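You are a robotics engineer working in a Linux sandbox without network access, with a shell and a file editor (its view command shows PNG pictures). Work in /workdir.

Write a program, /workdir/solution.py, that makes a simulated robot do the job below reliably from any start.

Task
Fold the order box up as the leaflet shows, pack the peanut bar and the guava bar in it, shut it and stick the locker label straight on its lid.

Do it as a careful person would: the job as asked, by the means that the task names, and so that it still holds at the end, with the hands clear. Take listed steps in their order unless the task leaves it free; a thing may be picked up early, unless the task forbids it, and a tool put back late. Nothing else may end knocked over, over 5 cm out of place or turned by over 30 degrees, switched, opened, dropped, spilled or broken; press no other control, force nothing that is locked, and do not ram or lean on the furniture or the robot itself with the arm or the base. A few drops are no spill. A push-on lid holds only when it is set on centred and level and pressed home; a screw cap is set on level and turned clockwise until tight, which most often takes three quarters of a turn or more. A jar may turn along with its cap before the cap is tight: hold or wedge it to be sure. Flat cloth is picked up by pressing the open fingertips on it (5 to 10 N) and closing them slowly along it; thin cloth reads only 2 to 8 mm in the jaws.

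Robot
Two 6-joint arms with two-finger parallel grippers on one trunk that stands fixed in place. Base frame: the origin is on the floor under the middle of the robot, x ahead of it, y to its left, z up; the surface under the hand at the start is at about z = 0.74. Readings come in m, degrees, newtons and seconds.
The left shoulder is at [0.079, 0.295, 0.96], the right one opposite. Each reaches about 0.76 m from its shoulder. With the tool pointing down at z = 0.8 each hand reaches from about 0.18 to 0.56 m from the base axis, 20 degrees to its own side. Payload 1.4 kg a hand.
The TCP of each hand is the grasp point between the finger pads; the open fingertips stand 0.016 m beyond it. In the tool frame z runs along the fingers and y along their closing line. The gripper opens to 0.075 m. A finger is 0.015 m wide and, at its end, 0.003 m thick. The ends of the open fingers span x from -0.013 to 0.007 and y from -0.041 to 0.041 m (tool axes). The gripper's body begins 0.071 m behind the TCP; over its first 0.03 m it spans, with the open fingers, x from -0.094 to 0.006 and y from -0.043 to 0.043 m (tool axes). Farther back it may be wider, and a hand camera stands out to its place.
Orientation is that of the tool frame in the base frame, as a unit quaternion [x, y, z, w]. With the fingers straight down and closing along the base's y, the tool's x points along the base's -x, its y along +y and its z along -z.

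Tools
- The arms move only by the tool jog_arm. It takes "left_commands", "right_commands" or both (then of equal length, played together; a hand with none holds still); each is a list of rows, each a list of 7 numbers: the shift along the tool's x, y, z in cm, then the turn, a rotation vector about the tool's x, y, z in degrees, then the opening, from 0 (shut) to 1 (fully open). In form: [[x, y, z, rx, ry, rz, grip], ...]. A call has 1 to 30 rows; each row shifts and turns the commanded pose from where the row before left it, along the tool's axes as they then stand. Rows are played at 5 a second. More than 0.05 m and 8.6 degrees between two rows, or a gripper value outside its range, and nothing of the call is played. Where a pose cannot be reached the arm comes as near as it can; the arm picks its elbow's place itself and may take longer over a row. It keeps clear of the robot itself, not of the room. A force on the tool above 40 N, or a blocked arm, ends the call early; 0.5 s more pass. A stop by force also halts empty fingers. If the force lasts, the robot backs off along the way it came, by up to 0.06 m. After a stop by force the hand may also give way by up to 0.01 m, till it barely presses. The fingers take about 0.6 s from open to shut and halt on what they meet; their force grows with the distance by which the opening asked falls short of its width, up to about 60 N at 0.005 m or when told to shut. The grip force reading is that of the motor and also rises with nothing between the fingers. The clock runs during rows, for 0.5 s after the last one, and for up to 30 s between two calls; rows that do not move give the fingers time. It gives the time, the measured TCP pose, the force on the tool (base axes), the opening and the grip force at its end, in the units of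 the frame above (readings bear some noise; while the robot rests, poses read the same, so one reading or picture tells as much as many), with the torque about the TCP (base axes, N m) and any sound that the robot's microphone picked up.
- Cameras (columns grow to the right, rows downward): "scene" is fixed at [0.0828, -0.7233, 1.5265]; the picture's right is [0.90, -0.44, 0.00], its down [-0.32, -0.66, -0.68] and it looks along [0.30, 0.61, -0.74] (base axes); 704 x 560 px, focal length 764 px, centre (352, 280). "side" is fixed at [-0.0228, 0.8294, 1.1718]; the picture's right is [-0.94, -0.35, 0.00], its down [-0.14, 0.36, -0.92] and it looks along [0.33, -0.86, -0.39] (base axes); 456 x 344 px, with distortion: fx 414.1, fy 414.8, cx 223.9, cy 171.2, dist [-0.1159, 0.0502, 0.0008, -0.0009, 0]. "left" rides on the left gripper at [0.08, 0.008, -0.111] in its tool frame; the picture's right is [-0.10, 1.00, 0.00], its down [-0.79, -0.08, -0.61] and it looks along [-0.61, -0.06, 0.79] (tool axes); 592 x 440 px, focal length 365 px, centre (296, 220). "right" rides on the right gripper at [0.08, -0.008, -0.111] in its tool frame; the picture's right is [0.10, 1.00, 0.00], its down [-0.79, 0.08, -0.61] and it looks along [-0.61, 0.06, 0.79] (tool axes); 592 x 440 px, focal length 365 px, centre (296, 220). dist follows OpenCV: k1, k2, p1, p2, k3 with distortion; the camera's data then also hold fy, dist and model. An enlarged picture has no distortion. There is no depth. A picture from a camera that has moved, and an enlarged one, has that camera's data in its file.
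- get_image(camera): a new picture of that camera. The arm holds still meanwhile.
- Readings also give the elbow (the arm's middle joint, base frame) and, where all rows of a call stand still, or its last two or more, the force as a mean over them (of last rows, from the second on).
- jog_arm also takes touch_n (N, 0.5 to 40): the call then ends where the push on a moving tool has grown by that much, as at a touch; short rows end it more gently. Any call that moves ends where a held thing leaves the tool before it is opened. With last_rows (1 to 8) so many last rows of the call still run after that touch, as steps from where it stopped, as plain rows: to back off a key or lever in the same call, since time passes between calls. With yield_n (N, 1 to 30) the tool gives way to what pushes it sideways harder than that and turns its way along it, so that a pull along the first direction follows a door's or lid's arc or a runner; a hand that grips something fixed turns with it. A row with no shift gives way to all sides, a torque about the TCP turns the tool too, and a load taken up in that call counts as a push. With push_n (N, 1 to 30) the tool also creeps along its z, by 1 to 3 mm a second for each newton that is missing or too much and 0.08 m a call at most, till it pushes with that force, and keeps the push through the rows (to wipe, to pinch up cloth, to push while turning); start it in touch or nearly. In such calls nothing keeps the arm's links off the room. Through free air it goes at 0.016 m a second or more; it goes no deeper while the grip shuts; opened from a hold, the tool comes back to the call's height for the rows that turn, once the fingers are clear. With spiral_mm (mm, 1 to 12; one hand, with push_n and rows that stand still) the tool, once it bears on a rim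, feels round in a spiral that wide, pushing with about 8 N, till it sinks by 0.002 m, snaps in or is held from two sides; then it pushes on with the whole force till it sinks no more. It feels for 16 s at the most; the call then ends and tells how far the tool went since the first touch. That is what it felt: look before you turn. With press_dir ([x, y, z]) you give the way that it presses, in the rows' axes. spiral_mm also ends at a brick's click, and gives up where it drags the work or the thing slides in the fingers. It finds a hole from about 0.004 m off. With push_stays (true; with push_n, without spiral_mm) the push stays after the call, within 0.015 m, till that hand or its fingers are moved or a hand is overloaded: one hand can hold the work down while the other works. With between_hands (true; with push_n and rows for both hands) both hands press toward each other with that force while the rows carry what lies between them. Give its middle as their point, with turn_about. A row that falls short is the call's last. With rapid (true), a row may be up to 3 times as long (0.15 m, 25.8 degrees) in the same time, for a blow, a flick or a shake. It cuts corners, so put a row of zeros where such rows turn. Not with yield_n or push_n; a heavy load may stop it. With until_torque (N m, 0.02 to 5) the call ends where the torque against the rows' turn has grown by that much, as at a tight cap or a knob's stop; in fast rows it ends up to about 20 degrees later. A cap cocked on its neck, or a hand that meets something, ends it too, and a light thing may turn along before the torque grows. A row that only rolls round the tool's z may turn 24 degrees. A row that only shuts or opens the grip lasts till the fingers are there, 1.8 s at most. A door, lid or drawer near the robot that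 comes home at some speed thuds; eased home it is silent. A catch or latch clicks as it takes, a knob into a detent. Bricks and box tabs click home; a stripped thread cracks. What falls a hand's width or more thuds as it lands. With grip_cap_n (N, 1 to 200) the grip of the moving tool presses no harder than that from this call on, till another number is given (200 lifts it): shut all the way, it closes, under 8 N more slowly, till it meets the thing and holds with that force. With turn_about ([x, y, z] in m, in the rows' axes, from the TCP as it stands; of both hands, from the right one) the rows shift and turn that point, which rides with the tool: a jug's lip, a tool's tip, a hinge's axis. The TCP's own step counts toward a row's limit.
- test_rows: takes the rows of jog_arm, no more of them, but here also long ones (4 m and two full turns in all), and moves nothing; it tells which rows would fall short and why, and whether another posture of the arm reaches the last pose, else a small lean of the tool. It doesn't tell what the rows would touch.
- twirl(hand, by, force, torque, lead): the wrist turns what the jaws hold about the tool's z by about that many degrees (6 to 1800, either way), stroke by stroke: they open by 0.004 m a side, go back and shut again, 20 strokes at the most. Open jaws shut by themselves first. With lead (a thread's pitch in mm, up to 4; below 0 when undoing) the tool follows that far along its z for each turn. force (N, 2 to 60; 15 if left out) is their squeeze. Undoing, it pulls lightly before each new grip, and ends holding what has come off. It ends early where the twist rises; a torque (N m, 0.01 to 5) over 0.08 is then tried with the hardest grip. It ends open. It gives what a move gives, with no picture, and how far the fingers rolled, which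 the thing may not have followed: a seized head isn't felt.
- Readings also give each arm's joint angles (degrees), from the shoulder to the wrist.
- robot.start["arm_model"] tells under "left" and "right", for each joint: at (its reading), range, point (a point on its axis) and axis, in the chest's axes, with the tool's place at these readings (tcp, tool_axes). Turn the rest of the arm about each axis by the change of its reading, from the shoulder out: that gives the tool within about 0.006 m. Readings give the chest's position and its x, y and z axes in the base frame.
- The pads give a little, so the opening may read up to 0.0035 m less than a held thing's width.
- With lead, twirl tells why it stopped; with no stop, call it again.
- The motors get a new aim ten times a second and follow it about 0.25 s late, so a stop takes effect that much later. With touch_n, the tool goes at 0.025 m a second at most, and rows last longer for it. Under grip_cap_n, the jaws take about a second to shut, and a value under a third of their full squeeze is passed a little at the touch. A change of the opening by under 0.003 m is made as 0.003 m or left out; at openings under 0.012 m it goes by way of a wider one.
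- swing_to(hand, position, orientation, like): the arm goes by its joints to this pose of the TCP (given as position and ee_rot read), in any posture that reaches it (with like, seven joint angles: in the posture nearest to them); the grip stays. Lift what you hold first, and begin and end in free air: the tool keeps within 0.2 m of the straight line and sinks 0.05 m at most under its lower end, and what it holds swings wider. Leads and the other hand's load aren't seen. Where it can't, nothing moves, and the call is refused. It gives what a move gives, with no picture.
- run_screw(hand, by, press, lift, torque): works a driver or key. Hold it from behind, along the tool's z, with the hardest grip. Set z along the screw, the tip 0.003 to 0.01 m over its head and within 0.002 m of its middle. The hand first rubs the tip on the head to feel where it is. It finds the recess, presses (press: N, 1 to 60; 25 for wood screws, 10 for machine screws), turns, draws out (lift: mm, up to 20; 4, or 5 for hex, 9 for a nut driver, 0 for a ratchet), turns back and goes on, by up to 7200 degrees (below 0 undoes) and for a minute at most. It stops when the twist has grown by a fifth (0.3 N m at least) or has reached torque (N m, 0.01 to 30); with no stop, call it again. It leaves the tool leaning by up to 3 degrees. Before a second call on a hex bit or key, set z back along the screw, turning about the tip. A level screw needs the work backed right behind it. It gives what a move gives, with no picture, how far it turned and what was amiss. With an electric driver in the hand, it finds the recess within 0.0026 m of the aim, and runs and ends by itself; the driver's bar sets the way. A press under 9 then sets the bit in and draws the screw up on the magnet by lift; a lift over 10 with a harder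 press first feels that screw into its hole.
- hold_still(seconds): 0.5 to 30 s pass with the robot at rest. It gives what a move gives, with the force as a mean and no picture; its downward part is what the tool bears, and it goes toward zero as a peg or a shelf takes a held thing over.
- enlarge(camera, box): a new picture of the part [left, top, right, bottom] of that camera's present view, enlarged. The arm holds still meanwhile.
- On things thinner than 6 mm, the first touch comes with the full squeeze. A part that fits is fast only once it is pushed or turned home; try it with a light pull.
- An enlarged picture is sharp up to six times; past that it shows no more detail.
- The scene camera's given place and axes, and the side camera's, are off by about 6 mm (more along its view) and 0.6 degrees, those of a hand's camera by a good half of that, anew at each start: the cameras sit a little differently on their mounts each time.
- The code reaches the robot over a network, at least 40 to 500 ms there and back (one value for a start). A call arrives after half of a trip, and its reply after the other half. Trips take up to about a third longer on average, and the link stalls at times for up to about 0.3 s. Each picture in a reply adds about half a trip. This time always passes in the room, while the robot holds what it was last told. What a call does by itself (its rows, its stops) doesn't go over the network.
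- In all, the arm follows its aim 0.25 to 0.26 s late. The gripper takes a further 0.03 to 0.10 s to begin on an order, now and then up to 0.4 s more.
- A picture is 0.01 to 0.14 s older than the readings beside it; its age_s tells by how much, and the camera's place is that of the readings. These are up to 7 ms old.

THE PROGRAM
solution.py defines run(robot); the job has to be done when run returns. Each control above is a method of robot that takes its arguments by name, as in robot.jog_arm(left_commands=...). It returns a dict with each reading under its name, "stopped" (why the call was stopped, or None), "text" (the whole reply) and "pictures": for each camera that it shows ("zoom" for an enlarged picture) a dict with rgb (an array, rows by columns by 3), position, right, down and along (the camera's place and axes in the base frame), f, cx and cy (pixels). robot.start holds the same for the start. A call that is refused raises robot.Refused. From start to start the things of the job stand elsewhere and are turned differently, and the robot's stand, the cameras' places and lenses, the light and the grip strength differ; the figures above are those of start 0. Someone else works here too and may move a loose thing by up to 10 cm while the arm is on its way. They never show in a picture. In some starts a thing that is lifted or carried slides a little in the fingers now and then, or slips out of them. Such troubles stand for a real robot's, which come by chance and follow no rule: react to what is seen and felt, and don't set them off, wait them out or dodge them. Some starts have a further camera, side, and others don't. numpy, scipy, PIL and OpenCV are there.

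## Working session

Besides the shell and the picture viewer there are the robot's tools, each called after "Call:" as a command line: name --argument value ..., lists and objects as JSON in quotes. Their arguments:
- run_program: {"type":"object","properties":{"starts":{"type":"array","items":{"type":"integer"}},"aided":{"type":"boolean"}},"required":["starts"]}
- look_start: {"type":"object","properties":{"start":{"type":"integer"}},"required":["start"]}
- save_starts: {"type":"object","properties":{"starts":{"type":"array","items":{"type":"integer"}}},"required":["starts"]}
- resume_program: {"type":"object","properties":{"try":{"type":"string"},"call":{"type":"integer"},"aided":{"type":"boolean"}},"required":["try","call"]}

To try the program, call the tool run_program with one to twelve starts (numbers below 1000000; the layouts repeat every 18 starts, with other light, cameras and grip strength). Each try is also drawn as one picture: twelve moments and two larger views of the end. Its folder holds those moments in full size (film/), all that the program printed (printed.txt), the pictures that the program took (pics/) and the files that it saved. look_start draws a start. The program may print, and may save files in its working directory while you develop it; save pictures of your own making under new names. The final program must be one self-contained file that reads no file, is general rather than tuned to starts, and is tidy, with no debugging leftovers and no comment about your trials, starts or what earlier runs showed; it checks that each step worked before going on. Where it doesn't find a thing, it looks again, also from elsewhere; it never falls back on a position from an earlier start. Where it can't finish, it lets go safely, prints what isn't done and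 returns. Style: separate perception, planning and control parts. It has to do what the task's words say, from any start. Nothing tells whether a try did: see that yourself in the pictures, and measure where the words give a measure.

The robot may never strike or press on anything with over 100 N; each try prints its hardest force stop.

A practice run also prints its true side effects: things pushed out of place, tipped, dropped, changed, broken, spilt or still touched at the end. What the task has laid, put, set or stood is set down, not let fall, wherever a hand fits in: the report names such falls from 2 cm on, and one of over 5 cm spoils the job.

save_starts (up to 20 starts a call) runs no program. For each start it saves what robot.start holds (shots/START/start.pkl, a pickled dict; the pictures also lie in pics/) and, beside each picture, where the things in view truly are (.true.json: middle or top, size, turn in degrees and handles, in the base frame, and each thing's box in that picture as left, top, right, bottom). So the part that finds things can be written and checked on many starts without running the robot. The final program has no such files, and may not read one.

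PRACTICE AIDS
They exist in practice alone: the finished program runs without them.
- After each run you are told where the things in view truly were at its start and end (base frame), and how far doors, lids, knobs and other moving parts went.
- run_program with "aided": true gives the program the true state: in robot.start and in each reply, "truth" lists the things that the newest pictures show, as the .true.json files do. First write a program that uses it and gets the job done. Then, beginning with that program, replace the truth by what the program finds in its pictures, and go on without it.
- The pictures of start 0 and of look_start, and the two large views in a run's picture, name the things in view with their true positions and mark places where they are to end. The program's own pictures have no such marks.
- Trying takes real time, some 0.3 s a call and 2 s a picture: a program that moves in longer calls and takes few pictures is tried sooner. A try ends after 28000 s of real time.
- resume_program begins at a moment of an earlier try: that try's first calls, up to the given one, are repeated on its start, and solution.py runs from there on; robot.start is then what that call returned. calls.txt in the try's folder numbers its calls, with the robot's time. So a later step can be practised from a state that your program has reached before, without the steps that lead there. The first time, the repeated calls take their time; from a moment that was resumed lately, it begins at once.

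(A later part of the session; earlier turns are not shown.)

```bash
cd /workdir && ls && wc -l src/*.py dev/*.py
```

```text
__pycache__
bd.sh
build.sh
bx.sh
bx_old.sh
dev
dry.py
dryall.sh
ed.py
exp
lib.py
mont.py
off.py
out.sh
pics
plot.py
rep.sh
runs
shots
sm.py
solution.py
src
src_old
src_old1
src_old2
src_old3
src_old4
src_old5
src_old6
src_old7
src_old8
src_old9
start0
tmp
tr.sh
v.py
   213 src/a_geom.py
    88 src/b_model.py
    77 src/c0_world.py
   252 src/c2_vision.py
   150 src/c3_things.py
    72 src/c4_armmodel.py
   276 src/d_plan.py
    16 src/f0_poses.py
   377 src/f1_moves.py
   225 src/f2_moves.py
   126 src/f3_places.py
   209 src/g0_body.py
   157 src/g1_hands.py
   203 src/g2_eyes.py
   434 src/h_job.py
    30 dev/a_util.py
   235 dev/b_harness.py
    32 dev/c_replay.py
    10 dev/d_tests.py
  3182 total
```

```bash
cd /workdir && cat src/h_job.py
```

```text
# ==============================================================================================
# THE JOB
# ==============================================================================================

ON_BACK_WALL = partial(press_holds, spots=[(100, v, 1.5) for v in (-75, -40, 40, 75)])
ON_BOTTOM = partial(press_holds, spots=[(25, v, 1.5, 90) for v in (-100, -50, 50, 100)])
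ON_SIDE_PANELS = partial(press_holds, spots=[(10, v, 1.5, 0) for v in (-200, -185, 185, 200)], force=22.0)
ON_SIDES = partial(press_holds, spots=[(10, -190, 1.5, 0), (10, 190, 1.5, 0), *((0, v, 1.5, 90) for v in (-100, -60, 60, 100))])
ON_RIM = partial(press_holds, spots=[(-21, v, 59.6, 0) for v in (-89, 89)], force=14.0, aside=0.035, above=0.018)

FRONT = ["front", "left front ear", "right front ear"]
BITTEN = FRONT + ["bottom"]
WALLS = {"front": (front_wall_folds, FRONT), "back": (back_wall_folds, ["tuck", "lid", "back"])}
EARS = ["left back ear", "left front ear", "right back ear", "right front ear"]
LABEL_BALLS = chain_of_balls((-25, 0, 15, 18), (25, 0, 15, 18), 3)
ACROSS = dict(zip(BARS, (-32, 32)))  # mm from the tray's middle to where each bar is laid
TRAY = dict.fromkeys(["front", "back", *side_panels("left"), *side_panels("right")], 90.0)
SHUT = {"lid": 91.0, "tuck": 90.0}
TUCKED = 63  # the angle of the lid from which on its tuck flap stays inside the front wall
TRIES = 4
WORTH_MOVING = 1.3  # the saving in a move's cost for which the box is set elsewhere first


def expect(condition, otherwise):
    if not condition:
        raise Failure(otherwise)


class Job:
    def __init__(self, robot):
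        self.world = World()
        self.hands = Hands(Body(robot), self.world)
        self.eyes, self.planner = Eyes(self.hands), self.hands.planner
        self.surveyed = self.labelled = False
        self.label_taken = None  # by which hand, and the pose of its strip there

    def stages(self):
        """What is to be done, how it is done, and how to tell that it is. With each setback, a fold may lack a little more."""
        def bent(name, least, most=180, leeway=1):
            return lambda: least - leeway * len(self.planner.setbacks) <= self.world.angles[name] <= most

        return [("finding the things", self.find_things, lambda: self.surveyed),
                ("breaking the creases", self.break_creases, bent("front", 18)),
                ("front wall", partial(self.raise_wall, "front"), bent("front", 85, 100)),
                ("back wall", partial(self.raise_wall, "back"), bent("back", 85, 100)),
                *((ear, partial(self.fold_ear, ear), bent(ear, least, leeway=3)) for least in (70, 82) for ear in EARS),
                *((side + " side wall", partial(self.roll_side, side), partial(self.is_latched, side)) for side in SIDES),
                *(("packing the " + bar, partial(self.pack, bar), partial(self.is_packed, bar)) for bar in BARS),
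                ("tuck flap", self.fold_tuck, bent("tuck", 60, leeway=4)),
                *((side + " wing", partial(self.fold_wing, side), bent(side + " wing", 86)) for side in SIDES),
                ("shutting the lid", self.shut_lid, bent("lid", 79)),
                ("laying the label", self.lay_label, self.is_label_laid),
                ("pressing the label on", self.press_label, lambda: self.labelled)]

    def is_latched(self, side):
        return side + " inner" in self.world.fast

    def is_packed(self, name):
        return name not in self.world.bars

    def is_label_laid(self):
        return self.label_taken and not self.hands.carrying and self.eyes.label_on(lid_middle(self.world)) is not None

    def attempt(self, what, act, is_done):
        """Works at a stage until it is done; after a try that fails, the hands are freed and the box is seen afresh."""
        self.planner.setbacks = []
        for tries_left in reversed(range(TRIES)):
            try:
                if tries_left < TRIES - 1:
                    self.planner.setbacks.append(self.hands.last_way)
                    self.hands.free()
                    if self.surveyed:
                        self.eyes.look(reach=15)
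                if not is_done():
                    act()
                return expect(is_done(), "it didn't hold")
            except Failure:
                if not tries_left:
                    raise

    def prepare(self, ways, touched, holds=None):
        """Chooses among the ways to make a move on the box and those to hold it meanwhile, takes the hold
        and brings the other hand to its start. Gives the move for the box as it is seen from there."""
        world, hands = self.world, self.hands

        def approached(move):
            hands.approach(move)
            self.eyes.look([*self.eyes.fixed, move.side])
            return apart(world.box, planned) < 0.01 and replace(move, steps=moved(move.steps, world.box @ inv(planned)))

        for _ in range(TRIES):
            planned = world.box
            if holds:
                move, hold = self.planner.best_with_hold(ways(world), touched, hands.with_present(holds(world)))
            else:
                move, hold = self.planner.best(ways(world), touched), None
            if not hands.has_hold(hold):
                hands.let_go()
                hold = hold and approached(hold)
                if hold:
                    hands.take_hold(hold)
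                if (holds and not hold) or "bottom" in world.worked:
                    continue
            move = approached(move)
            if move:
                return move
            hands.let_go()
        raise Failure("the box doesn't stay where it is")

    def make(self, ways, touched, holds=None):
        move = self.prepare(ways, touched, holds)
        self.hands.lead(move.side, move.steps)
        self.stand_back()

    def stand_back(self, reach=8):
        """Takes both hands away, so that all cameras see the box, and looks at it."""
        self.hands.let_go()
        self.hands.park(*sorted(SIDES, key=lambda side: side != self.hands.last_way[0]))
        self.eyes.look(reach=reach)

    def take_box_to(self, goal):
        """Takes the box to the goal, unless it is about there or no hand can get at it."""
        (distance, angle), ways = gap(self.world.box, goal), partial(box_returns, goal=goal)
        if (distance > 0.01 or angle > 4) and self.planner.least_cost(ways(self.world), FRONT) < 4:
            self.make(ways, FRONT)

    def set_box_for(self, ways, touched, holds=None, worth=WORTH_MOVING):
        """Takes the box to where a move is made with more ease, if there is such a place."""
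        cost = partial(cost_at, self.planner, moves=ways(self.world), touched=touched)
        least, goal = cost(self.world.box, holds=holds) - worth, self.world.box
        places = [(cost(box), box) for box in box_places(self.world) if least > 0]
        for unheld, box in sorted(places, key=lambda entry: entry[0]):
            if unheld < least:
                least, goal = min((least, goal), (cost(box, holds=holds), box), key=lambda entry: entry[0])
        self.take_box_to(goal)

    def work(self, ways, touched, holds=None, worth=WORTH_MOVING):
        self.set_box_for(ways, touched, holds, worth)
        self.make(ways, touched, holds)

    def find_things(self):
        self.hands.park(*SIDES)
        self.eyes.find_blank()
        self.eyes.survey()
        self.eyes.measure_arms()
        self.eyes.survey()
        self.surveyed = True

    def first_place_cost(self, box):
        world = copy(self.world)
        world.box, world.bars = box, {}
        planner, ways = Planner(world, self.hands.arms), first_folds(world, work_place(world))
        planner.setbacks = self.planner.setbacks
        if planner.least_cost(ways, BITTEN) >= TOO_CRAMPED:
            return np.inf
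        return planner.least_cost(ways, BITTEN, ON_BACK_WALL(world)) + first_place_costs(world, [box])[0]

    def place_blank(self):
        """Moves the bars out of the way and slides the flat blank to where its first fold can be made."""
        world = self.world
        places = ((self.first_place_cost(box), box) for box in first_places(world))
        places = list(islice((entry for entry in places if entry[0] < np.inf), 12))
        expect(places, "there is no room for the first fold")
        least, goal = min(places, key=lambda entry: entry[0])
        for strokes in range(14):
            course = blank_course(world, goal)
            is_placed = self.first_place_cost(world.box) < least + 1.5 + 0.3 * strokes
            points = needed_room(world, [world.box] if is_placed else course)
            in_the_way = [name for name in BARS if bar_room(world.bars[name], points) < 0.008]
            awkward = [name for name in BARS if strokes < 3 and not self.can_pack(name, world.bars[name])]
            if not (self.shift_bar(in_the_way + awkward, points) or self.shift_bar(in_the_way, points, anywhere=True)):
                if is_placed:
                    return
                self.slide_blank(course[:4])
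            self.eyes.look(reach=20)
        raise Failure("the flat box doesn't slide into place")

    def slide_blank(self, course):
        world, hands = self.world, self.hands
        left = self.planner.best(slides(world, course, "left"), ())
        right = self.planner.best_beside(slides(world, course, "right"), (), left)
        for move in (left, right):
            hands.travel(move.side, move.steps[0].tip, 0.0)
        if self.eyes.look(list(self.eyes.fixed)) < 0.008:
            hands.body.follow(left=left.steps, right=right.steps)
            world.box = course[-1]

    def break_creases(self):
        world, hands = self.world, self.hands
        self.place_blank()
        goal = work_place(world)
        move = self.prepare(partial(first_folds, goal=goal), BITTEN, ON_BACK_WALL)
        bite, fold, carry = sections(move)
        hands.lead(move.side, bite)
        self.eyes.look()
        expect(world.angles["bottom"] > 2, "the finger slipped off the front edge")
        hands.lead(move.side, fold)
        hands.let_go()
        hands.make_way(move)
        self.eyes.look()
        expect(world.angles["bottom"] > 20, "the front wall isn't in the fingers")
        hands.lead(move.side, carry)
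        self.stand_back(15)

    def raise_wall(self, name):
        """Bends a wall so far over that it springs back to upright."""
        world, hands, (ways, touched) = self.world, self.hands, WALLS[name]
        ways, holds = partial(ways, goal=EARS_LANDED), ON_BOTTOM if name == "front" else ON_SIDE_PANELS
        self.set_box_for(ways, touched, holds)
        move = self.prepare(ways, touched, holds)
        (bending, release), planned, force = sections(move), world.box, 8.0

        def press(force, lead=0.0):
            return wall_press(world, name, moved(bending, world.box @ inv(planned))[-1], force, lead)

        hands.lead(move.side, bending)
        lack = UPRIGHT / KEPT - EARS_LANDED
        while force < 27 and lack > 2 and apart(world.box, planned) < 0.01:
            hands.lead(move.side, [press(force, min(3.0, 0.6 * lack))])
            self.eyes.look()
            before, lack = lack, UPRIGHT / KEPT - world.angles[name]
            force += np.clip((lack - 2) / 2.2, 0.0, 2.8) + 1.2 * (before - lack < 1)
        hands.lead(move.side, [replace(press(force / 2), dwell=SETTING)] + moved(release, world.box @ inv(planned)))
        self.stand_back()

    def fold_ear(self, name):
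        self.work(partial(ear_folds, name=name, goal=158 if "back" in name else 150), [name], ON_SIDES)

    def straighten_walls(self, holds):
        for name, (ways, touched) in WALLS.items():
            for goal in (92, 96):
                if self.world.angles[name] < UPRIGHT - 2.5:
                    self.work(partial(ways, goal=goal), touched, holds, 3 * WORTH_MOVING)

    def roll_side(self, side):
        world, body, other, panels = self.world, self.hands.body, OTHER[side], side_panels(side)
        if self.is_latched(other):
            holds = partial(side_holds, side=other)
        else:
            holds = partial(press_holds, spots=[(u, SIGN[other] * 93, 1.5, 90) for u in (0, 12, 25)])
        if world.angles[panels[0]] < 8:
            self.work(partial(side_lifts, side=side), panels[:3], holds)
            expect(world.angles[panels[0]] >= 8, "the finger slipped off the side panel's edge")
        if world.angles[panels[0]] < 80:
            self.set_box_for(partial(side_rolls, side=side), panels, holds)
            if not self.is_latched(other):
                self.straighten_walls(holds)
            self.work(partial(side_rolls, side=side), panels, holds, 3 * WORTH_MOVING)
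            expect(world.angles[panels[0]] >= 80, "the side wall sprang back")
        elif "click" not in body.heard:
            self.work(partial(side_strokes, side=side), panels)
        self.make(partial(top_presses, side=side), panels)
        expect("click" in body.heard, "the tabs didn't click into their slots")
        world.angles.update(dict.fromkeys(panels, 90.0))
        world.fast, body.heard = world.fast | set(panels), ""

    def reach_for(self, name, place, ways, touched):
        """Brings a hand to the start of the best way to take a thing. Gives that move for the
        thing as it is seen from there, and the thing's pose."""
        for _ in range(TRIES):
            planned, move = place, self.planner.best(ways(place), touched)
            self.hands.approach(move)
            place = self.eyes.locate(name, planned, [move.side])
            if apart(place, planned, 0.04) < 0.012:
                taking, rest = sections(move)
                return replace(move, steps=moved(taking, place @ inv(planned)) + rest), place
        raise Failure("the %s doesn't stay where it is" % name)

    def carry_bar(self, name, ways, into_box=False):
        """Takes a bar to where the best of the ways leads, and tells the pose that it should then have."""
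        world, hands = self.world, self.hands
        move, world.bars[name] = self.reach_for(name, world.bars[name], ways, [name])
        (taking, laying), side, arm = sections(move), move.side, hands.arms[move.side]
        hands.lead(side, taking)
        expect(arm.grip > 0.5 and arm.opening < BAR[1] + 0.006, "the %s isn't in the fingers" % name)
        world.carried, planned, held = name, world.box, inv(taking[-2].tip) @ world.bars[name]
        load = np.column_stack([apply(held, BAR_BALLS[:, :3]), BAR_BALLS[:, 3]])
        try:
            hands.travel(side, laying[0].tip, load=load)
            if into_box:
                self.eyes.look()
                laying = moved(laying, world.box @ inv(planned))
        except Failure:
            hands.travel(side, taking[-1].tip, load=load)
            hands.lead(side, [Step(taking[-2].tip, pace=0.004)])
            raise
        finally:
            world.carried = None
        expect(arm.grip > 0.5, "the %s slipped out of the fingers" % name)
        hands.lead(side, laying)
        return next(step.tip for step in laying if step.squeeze) @ held

    def shift_bar(self, names, points, anywhere=False):
        """Lays one of these bars clear of the points, where it can be packed from or else anywhere. Tells whether one could be."""
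        for name in names:
            rests = (rest for rest in bar_rests(self.world, name, points) if anywhere or self.can_pack(name, rest[1], 3.5))
            ways = partial(bar_shifts, goals=list(islice(rests, 8)))
            if self.planner.least_cost(ways(self.world.bars[name]), [name]) < TOO_CRAMPED:
                laid = self.carry_bar(name, ways)
                self.hands.park(*SIDES)
                self.world.bars[name] = self.eyes.locate(name, laid)
                return True
        return False

    def can_pack(self, name, bar, limit=5.0):
        """Whether a hand can take a bar from this pose into the tray at its work place, when its turn comes."""
        world = copy(self.world)
        world.angles, world.bars = TRAY, {later: world.bars[later] for later in BARS[BARS.index(name) + 1:]}
        world.box = work_place(world)
        return Planner(world, self.hands.arms).least_cost(bar_packs(world, bar, ACROSS[name]), ()) < limit

    def pack(self, name):
        world = self.world
        self.take_box_to(work_place(world))
        world.bars.update({bar: self.eyes.locate(bar, place) for bar, place in world.bars.items()})
        footprint = around(world.corners(), 0.04) * [1, 1, 0] + TABLE * Z
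        for _ in range(2):
            if not self.can_pack(name, world.bars[name]) and not self.shift_bar([name], footprint):
                self.shift_bar(reversed(world.bars), footprint, anywhere=True)
        self.carry_bar(name, partial(bar_packs, world, across=ACROSS[name]), into_box=True)
        expect(self.eyes.is_in_box(name), "the %s isn't seen in the box" % name)
        del world.bars[name]

    def fold_tuck(self):
        self.work(partial(tuck_folds, goal=120), ["tuck"], ON_RIM if self.world.angles["lid"] > 8 else None)

    def fold_wing(self, side):
        self.work(partial(wing_folds, side=side, goal=161), [side + " wing"], partial(front_holds, side=OTHER[side]))

    def label_cost(self, yaw):
        """How hard it would be to get the label onto the shut box if that were turned so."""
        world = copy(self.world)
        world.box, world.angles = slid(work_place(world), (0, 0, yaw)), {**world.angles, **SHUT}
        return Planner(world, self.hands.arms).least_cost(label_takes(world, world.label), ["feeder", "lid"]) + (yaw / 40) ** 2

    def shut_lid(self):
        world, hands = self.world, self.hands
        if world.angles["lid"] > TUCKED:
            return self.make(lid_presses, ["tuck", "lid"])
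        self.take_box_to(slid(work_place(world), (0, 0, min((0, 15, 30, 45, -15, -30), key=self.label_cost))))
        move = self.prepare(lid_shuts, ["tuck", "lid"], ON_RIM if world.angles["lid"] > 20 else None)
        (wedging, tucking, pressing), planned = sections(move), world.box

        def lead(steps):
            hands.lead(move.side, moved(steps, world.box @ inv(planned)))

        lead(wedging)
        if hands.holding:
            lead([replace(wedging[-1], push=-Z, tracked=False)])
            hands.let_go()
            hands.make_way(move)
        self.eyes.look(reach=15)
        expect(world.angles["tuck"] > 119 - 10 * len(self.planner.setbacks), "the tuck flap isn't bent far enough")
        for steps in (tucking, tucking[-1:], tucking[-1:]):
            if world.angles["lid"] < TUCKED + 3:
                lead(steps)
                self.eyes.look(reach=15)
        expect(world.angles["lid"] > TUCKED, "the lid doesn't come down")
        lead(pressing)
        self.stand_back(12)

    def take_label(self):
        move, self.world.label = self.reach_for("label", self.world.label, partial(label_takes, self.world), ["feeder", "lid"])
        self.hands.lead(move.side, sections(move)[0])
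        self.label_taken = move.side, inv(label_grip(*move.note)) @ HANGING_STRIP

    def bring_label(self, side, held):
        """Takes the label, whose strip is expected to have this pose in the hand, over the lid. Gives the move that lays it."""
        world, hands = self.world, self.hands
        hands.carrying = side
        for _ in range(3):
            laying = label_laying(world, side, held)
            hands.make_way(laying)
            hands.travel(side, laying.steps[0].tip, 0.0, LABEL_BALLS)
            tip = hands.arms[side].tip
            seen = self.eyes.held_strip(tip @ held, laying)
            if seen is None and self.eyes.label_on(world.label) is not None:
                self.label_taken = hands.carrying = None
            expect(seen is not None, "the label isn't seen in the fingers")
            held, turn = inv(tip) @ seen, gap(seen, tip @ held)[1]
            if turn < 7:
                break
        self.eyes.look()
        hands.make_way(laying)
        return label_laying(world, side, held)

    def lay_label(self):
        world, hands = self.world, self.hands
        world.angles, world.fast = {**world.angles, **SHUT}, set(NAMES)
        if not self.label_taken:
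            self.take_label()
        laying = self.bring_label(*self.label_taken)
        hold = self.planner.best_beside(label_holds(world, OTHER[laying.side]), ["lid"], laying, 0.08)
        down, out = sections(laying)
        hands.lead(laying.side, down)
        hands.carrying = None
        hands.travel(hold.side, hold.steps[0].tip, 0.0)
        hands.take_hold(hold)
        hands.lead(laying.side, out)
        hands.make_way(hold)
        hands.let_go()
        hands.park(hold.side, laying.side)
        self.eyes.look()

    def press_label(self):
        self.make(label_presses, ["lid"])
        lid = lid_middle(self.world)
        label = self.eyes.label_on(lid)
        self.hands.park(*SIDES)
        expect(label is not None and apart(label, lid) < 0.015, "the label isn't seen straight on the lid")
        self.labelled = True

    def give_up(self):
        """Sets down what is carried and takes the hands off the work."""
        if self.hands.carrying:
            with suppress(Failure):
                self.hands.travel(self.hands.carrying, sections(label_laying(self.world, *self.label_taken))[0][-1].tip)
        self.hands.carrying = None
        self.hands.free()


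def run(robot):
    job = Job(robot)
    stages = job.stages()
    try:
        while stages:
            job.attempt(*stages[0])
            stages.pop(0)
    except (Failure, robot.Refused) as failure:
        print("Stopped at '%s': %s. Not done: %s." % (stages[0][0], failure, ", ".join(stage[0] for stage in stages)))
        try:
            job.give_up()
        except (Failure, robot.Refused) as failure:
            print("The hands aren't clear: %s." % failure)
```

```bash
cd /workdir && cat src/g0_body.py src/g1_hands.py
```

```text
# ==============================================================================================
# CONTROL: the soft arms, aimed so that the fingertips go where they should
# ==============================================================================================

BREAKAWAY = 0.15  # degrees of travel over which a joint's friction turns round
PADS_GIVE = 0.0024  # under a grip of about 5 N


def trailing(side, q, slip):
    """The degrees by which each joint trails its command when it has last moved that way."""
    load = AS_BUILT[side].gravity_torque(q)
    band = [0.43, 0.27, 0.32, 0.85, 0.82, 0.68] + np.abs(load) * [0, 0.14, 0.14, 0.27, 0.49, 0]
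    return band * slip + [-0.09, 0.07, -0.28, 0.22, -0.03, -0.01] + load * [0, -0.03, -0.01, -0.09, -0.34, 0]


def read_pose(reply, side):
    """Where the motors say that the fingertips are."""
    return pose(Rotation.from_quat(reply[side + "_ee_rot"]).as_matrix(), reply[side + "_position"]) @ TCP_TO_TIP


class Arm:
    def __init__(self, side, reply):
        self.side, self.built = side, AS_BUILT[side]
        self.model = ArmModel(side, inv(read_pose(reply, side)) @ camera_pose(reply["pictures"][side]))
        self.slip = np.zeros(6)  # the way in which each joint has last moved
        self.vigour = 1.0  # the share of a planned push that it gives
        self.narrowest = 0.0  # the opening that counts as shut, on a soft thing
        self.read(reply)
        self.aimed_opening = min(self.opening, WIDEST)
        self.restart()

    def read(self, reply):
        q = joints_from_reading(self.side, reply[self.side + "_joint angles"])
        J = self.built.jacobian(q, TCP_TO_TIP[2, 3])
        finer = np.array(reply[self.side + "_position"]) - (self.built.forward(q) @ TIP_TO_TCP)[:3, 3]
        self.q = q + np.degrees(J.T @ np.linalg.solve(J @ J.T + 0.002 * np.eye(3), finer))
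        self.opening, self.grip = reply[self.side + "_opening"], reply[self.side + "_finger_force"]
        self.reading = read_pose(reply, self.side)

    def restart(self):
        self.command, self.slip, self.trim, self.push = self.reading, np.zeros(6), np.zeros(6), np.zeros(3)
        self.aim, self.aimed_q = self.tip, self.q.copy()

    @property
    def chain(self):
        return self.model.chain

    @property
    def true_joints(self):
        return self.q + self.model.error(self.q, self.slip)

    @property
    def tip(self):
        return self.chain.forward(self.true_joints)

    def command_for(self, tip, push):
        """The pose to ask for so that, past friction and give, the tips get there with that force."""
        q = self.chain.inverse(tip)
        q = q - self.model.error(q, np.zeros(6))
        self.slip = np.clip(self.slip + (q - self.aimed_q) / BREAKAWAY, -1, 1)
        self.aim, self.aimed_q, self.push = tip, q, push
        lead = trailing(self.side, q, self.slip) - self.model.play * self.slip + self.trim
        return self.built.forward(np.clip(q + lead + self.vigour * push @ self.built.give(q), JOINT_LOW - 3, JOINT_HIGH + 3))

    def make_up(self, share, most=4.0):
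        """Trims the command by a share of what the joints lack, up to so many newtons' worth."""
        miss = share * (self.aimed_q - self.q - self.model.play * self.slip)
        slip = np.clip(self.slip + miss / BREAKAWAY, -1, 1)
        trim, self.slip = self.trim + miss - (slip - self.slip) * BREAKAWAY, slip
        force = np.linalg.lstsq(self.built.give(self.q).T, trim, rcond=None)[0]
        self.trim = trim / max(1.0, np.linalg.norm(force) / most)

    def exerted(self):
        """The force of the fingertips, judged by how far the joints trail their commands."""
        lag = self.built.inverse(self.command) - self.q - trailing(self.side, self.q, self.slip)
        return np.linalg.lstsq(self.built.give(self.q).T, lag, rcond=None)[0]


class Body:
    """Both arms and the cameras."""

    def __init__(self, robot):
        self.robot = robot
        self.arms = {side: Arm(side, robot.start) for side in SIDES}
        self.heard = ""

    def call(self, name, **arguments):
        reply = getattr(self.robot, name)(**arguments)
        if "left_position" in reply:
            for arm in self.arms.values():
                arm.read(reply)
            self.heard += reply["text"]
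        return reply

    def follow(self, **steps):
        """Leads one hand, or both together, through their steps."""
        now = {side: Step(self.arms[side].aim, self.arms[side].aimed_opening, self.arms[side].push) for side in steps}
        course = []
        for goals in zip(*steps.values()):
            goals = dict(zip(steps, goals))
            count = 1
            for side, goal in goals.items():
                distance, angle = gap(now[side].tip, goal.tip)
                change = np.linalg.norm((goal.push - now[side].push) * [1, 1, 0.25])
                count = max(count, *np.ceil([distance / goal.pace, angle / 7, change / 1.5,
                                             abs(goal.opening - now[side].opening) / 0.025]).astype(int))
            course += [{side: Step(blend(now[side].tip, goal.tip, s), (1 - s) * now[side].opening + s * goal.opening,
                                   (1 - s) * now[side].push + s * goal.push) for side, goal in goals.items()}
                       for s in np.arange(1, count + 1) / count]
            now = goals
        if any(np.isnan(self.arms[side].chain.inverse(np.array([goals[side].tip for goals in course]))).any() for side in steps):
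            raise Failure("out of the arm's reach")
        while course:
            course = course[self._play(course):]

    def _rows(self, goals):
        """The rows that take each hand on to its goal."""
        ends = {side: (self.arms[side].command, self.arms[side].command_for(goal.tip, goal.push))
                for side, goal in goals.items()}
        count = max(int(max(distance / 0.048, angle / 8.3)) + 1 for distance, angle in (gap(*e) for e in ends.values()))
        rows = [{} for _ in range(count)]
        for side, (start, end) in ends.items():
            arm = self.arms[side]
            arm.aimed_opening = float(np.clip(goals[side].opening, arm.narrowest, WIDEST))
            for i, row in enumerate(rows):
                command = blend(start, end, (i + 1) / count)
                change, arm.command = TCP_TO_TIP @ inv(arm.command) @ command @ TIP_TO_TCP, command
                row[side] = [*(100 * change[:3, 3]).tolist(), *np.degrees(log_rot(change[:3, :3])).tolist(),
                             arm.aimed_opening / WIDEST]
        return rows

    def _play(self, course):
        """Plays as much of the course as one call takes and tells how many of its goals that was."""
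        rows, reached = [], []
        while len(rows) < 26 and len(set(reached)) < len(course):
            more = self._rows(course[len(set(reached))])
            rows, reached = rows + more, reached + [len(set(reached)) + 1] * len(more)
        reply = self.call("jog_arm", **{side + "_commands": [row[side] for row in rows] for side in course[0]})
        if not reply["stopped"] and "out of reach" not in reply["text"]:
            return reached[-1]
        for side in course[0]:
            if not self.regain(side) and "%s hand" % OTHER[side] not in reply["text"]:
                self.arms[side].restart()
        stop = re.search(r"row (\d+) \((left|right) hand\).*?(left the tool|force on the tool)", reply["stopped"] or "")
        if not stop or (stop[3] == "force on the tool" and not self._ease(stop[2], course)):
            raise Failure("a move " + reply["stopped"]) if reply["stopped"] else FellShort("a move fell short")
        return reached[min(int(stop[1]), len(rows)) - 1]

    def _ease(self, side, course):
        """Lets a hand press less hard if it only holds the work down; tells whether it does."""
        self.arms[side].vigour *= 0.75
        return len(course[0]) == 2 and self.arms[side].vigour > 0.5 and gap(course[0][side].tip, course[-1][side].tip)[0] < 1e-4

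    def regain(self, side):
        """Makes the commanded pose known again, as is needed after a move that was cut short; tells whether that worked."""
        arm = self.arms[side]
        tcp, here = arm.reading @ TIP_TO_TCP, arm.reading
        try:
            self.call("swing_to", hand=side, position=tcp[:3, 3].tolist(), like=joints_to_reading(side, arm.q),
                      orientation=Rotation.from_matrix(tcp[:3, :3]).as_quat().tolist())
        except self.robot.Refused:
            return False
        arm.restart()
        arm.command = here
        return True

    def check_arrival(self, side):
        """In free air, a hand that rests far from its aim has another commanded pose than is thought."""
        arm = self.arms[side]
        goal = Step(arm.aim, arm.aimed_opening)
        if gap(arm.tip, arm.aim)[0] > 0.006 and self.regain(side):
            self.follow(**{side: [goal] * 2})

    def squeeze(self, side, force, opening, rows=4):
        """Takes the fingers to this opening, with no more than this force from now on. What they hold is let go first."""
        if opening > self.arms[side].aimed_opening:
            self._move_fingers(side, opening, rows)
            rows = 1
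        self._move_fingers(side, opening, rows, grip_cap_n=force)

    def _move_fingers(self, side, opening, rows, **options):
        arm, here = self.arms[side], self.arms[side].reading
        arm.aimed_opening, arm.narrowest = opening, 0.0
        if self.call("jog_arm", **{side + "_commands": [[0.0] * 6 + [opening / WIDEST]] * rows}, **options)["stopped"]:
            arm.command = here

    def close_gently(self, side, width):
        """Takes a light carton of this width by asking for just so much less as the pads give."""
        arm = self.arms[side]
        for less in (PADS_GIVE, PADS_GIVE + 0.0038):
            self._move_fingers(side, width + 0.006, 1, grip_cap_n=FULL_GRIP)
            self._move_fingers(side, width - less, 2)
            if arm.grip > 0.7:
                break
        arm.narrowest = arm.aimed_opening

    def settle(self, side, tolerance=0.002, tries=2):
        """In free air, trims the command until the tips are at their aim."""
        arm = self.arms[side]
        for _ in range(tries):
            if np.linalg.norm((arm.tip - arm.aim)[:3, 3] * [1, 1, 0.4]) < tolerance:
                break
            goal = Step(arm.aim, arm.aimed_opening)
            arm.make_up(0.6)
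            try:
                self.follow(**{side: [goal] * 2})
            except Failure:
                return self.follow(**{side: [goal] * 2})
        arm.trim = np.zeros(6)
MIDDLE = np.array([0.38, 0.04, TABLE])  # of the work place


def lookout(side, bearing, distance=0.28):
    """A tip pose beside the work place from which the hand's camera looks over it."""
    way = np.array([cos(bearing), SIGN[side] * sin(bearing), 0.0])
    return pose(hand(SIGN[side] * bearing + 180, 30 * way), MIDDLE + distance * way + 0.19 * Z)


def sections(move):
    """The steps of a move, parted after each one at which the outcome is checked."""
    ends = [0] + [i + 1 for i, step in enumerate(move.steps[:-1]) if step.check] + [None]
    return [move.steps[a:b] for a, b in zip(ends, ends[1:])]


class Hands:
    """Planned moves of the two hands."""

    def __init__(self, body, world):
        self.body, self.world, self.arms = body, world, body.arms
        self.planner = Planner(world, body.arms)
        self.holding, self.last_way = None, (None, None)
        self.carrying = None  # the hand whose fingers have to stay shut
        self.rests = {side: self._rests(side) for side in SIDES}

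    def _rests(self, side):
        """The lookouts at which an arm may wait, each at the cost of what it hides from the scene camera."""
        eye, chain, moves = self.body.robot.start["pictures"]["scene"]["position"], self.arms[side].chain, []
        spots = MIDDLE + np.array(list(product((-0.07, 0.07), (-0.15, 0, 0.15), (0, 0.12))))
        sight = spots[:, None] + unit(eye - spots)[:, None] * np.arange(0, 0.8, 0.02)[:, None]
        for bearing, distance in product(range(70, 125, 10), (0.28, 0.34, 0.5, 0.62)):
            tip = lookout(side, bearing, distance)
            room = ball_gaps((sight, 0.0), arm_balls(chain, np.nan_to_num(chain.inverse(tip)), WIDEST))
            moves.append(Move(side, [Step(tip, WIDEST)], 5 * np.mean(room < 0) + ((bearing - 95) / 50) ** 2 + distance + 2 * (distance > 0.4)))
        return moves

    def travel(self, side, goal, opening=None, load=None):
        """Takes a hand through free air to the goal; where the robot cuts the way short, another one is taken from there."""
        for _ in range(2):
            with suppress(FellShort):
                return self._travel(side, goal, opening, load)
        self._travel(side, goal, opening, load)

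    def _travel(self, side, goal, opening, load):
        arm = self.arms[side]
        opening = arm.aimed_opening if opening is None else opening * (side != self.carrying)
        joints, _ = self.planner.way(side, goal, max(opening, arm.opening), load)
        tips = arm.chain.forward(joints)
        progress = np.r_[0, np.cumsum([max(d / 0.03, a / 6.5) for d, a in map(gap, tips[:-1], tips[1:])])]
        count = int(progress[-1]) + 2
        marks = np.r_[np.arange(1, count - 1), count - 1.3, count - 1] / (count - 1) * progress[-1]
        joints = np.array([np.interp(marks, progress, column) for column in joints.T]).T
        openings = np.interp(marks, [0, progress[-1] * 0.8 + 1e-9], [arm.aimed_opening, opening])
        arm.trim, arm.vigour = np.zeros(6), 1.0
        self.body.follow(**{side: [Step(tip, o, pace=0.04) for tip, o in zip(arm.chain.forward(joints), openings)]})
        self.body.check_arrival(side)

    def is_at(self, move):
        return gap(self.arms[move.side].aim, move.steps[0].tip)[0] < 0.01

    def rest(self, move):
        if not self.is_at(move):
            self.travel(move.side, move.steps[0].tip, WIDEST)

    def park(self, *sides):
        for side in sides:
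            self.rest(self.planner.best(self.rests[side], ()))

    def make_way(self, move):
        """Takes the other hand to a rest that is out of the way of this move."""
        self.rest(self.planner.best_beside(self.rests[OTHER[move.side]], (), move, 0.05))

    def approach(self, move):
        """Brings a hand to the start of its move; the other one makes way unless it holds the box."""
        self.last_way = move.side, move.note
        if not self.holding:
            self.make_way(move)
        self.travel(move.side, move.steps[0].tip, move.steps[0].opening)

    def with_present(self, holds):
        """The holds, and the one that is already taken if it is like one of them."""
        is_alike = self.holding and any((hold.side, hold.note) == (self.holding.side, self.holding.note) for hold in holds)
        return holds + [replace(self.holding, cost=-0.3)] if is_alike else holds

    def has_hold(self, hold):
        return bool(self.holding and hold) and self.holding.side == hold.side and self.holding.steps is hold.steps

    def take_hold(self, hold):
        self.lead(hold.side, hold.steps)
        self.holding = hold

    def let_go(self):
        if self.holding:
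            (first, *_, last), side, self.holding = self.holding.steps, self.holding.side, None
            opening = [Step(last.tip, first.opening, squeeze=FULL_GRIP)] * (first.opening != last.opening)
            self.lead(side, [Step(last.tip, last.opening), *opening, first])

    def is_resting(self, side):
        return any(map(self.is_at, self.rests[side]))

    def withdraw(self, side):
        """Takes a hand off whatever it bears on or pinches."""
        arm, other = self.arms[side], self.arms[OTHER[side]]
        if self.holding and self.holding.side == side:
            self.let_go()
        elif not self.is_resting(side):
            tip, opening = arm.tip, min(arm.opening + 0.015, WIDEST) * (side != self.carrying)
            steps = [Step(tip, arm.aimed_opening), Step(tip, opening, squeeze=FULL_GRIP)]
            moves = [Move(side, steps + [Step(shifted(drawn_back(tip, s * back), s * up * Z), opening) for s in (0.5, 1.0)], -back)
                     for back, up in ((0.06, 0.0), (0.05, 0.02), (0.025, 0.04), (0.0, 0.05), (0.02, 0.0), (0.0, 0.02))]
            move = self.planner.best_beside(moves, None, Move(other.side, [Step(other.tip, other.opening)]))
            if self.is_resting(other.side):
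                self.make_way(move)
            self.lead(side, move.steps)

    def free(self):
        """Takes both hands off the work, the holding one last, and to their rests."""
        for side in sorted(SIDES, key=lambda side: bool(self.holding) and self.holding.side == side):
            with suppress(Failure):
                self.withdraw(side)
        self.park(*SIDES)

    def lead(self, side, steps):
        arm, stretch = self.arms[side], []
        for step, following in zip(steps, steps[1:] + [None]):
            self.world.bend(step.angles)
            if step.box is not None:
                self.world.box = step.box
            if step.squeeze:
                self._grip(side, step)
                continue
            stretch.append(step)
            if step.exact or step.dwell or step.tracked or not following or following.squeeze:
                arm.trim = arm.trim * stretch[0].tracked
                for part in [stretch] + [[step, step]] * bool(step.tracked and step.dwell):
                    self.body.follow(**{side: part}, **self._bracing(side, part))
                    if step.tracked:
                        arm.make_up(0.7)
                stretch = []
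            if step.exact:
                self.body.settle(side)
            if step.dwell:
                self.body.call("hold_still", seconds=step.dwell)

    def _grip(self, side, step):
        if step.squeeze == GENTLE_GRIP:
            self.body.close_gently(side, step.opening)
        else:
            self.body.squeeze(side, step.squeeze, step.opening)

    def _bracing(self, side, steps):
        """Steps for the holding hand, which takes up a part of the other's sideways push."""
        if not self.holding or self.holding.side == side:
            return {}
        held = self.holding.steps[-1]
        pushes = [step.push * [0.5, 0.5, 0] for step in steps]
        return {OTHER[side]: [replace(held, push=held.push - p / max(1, np.linalg.norm(p) / 6)) for p in pushes]}
```

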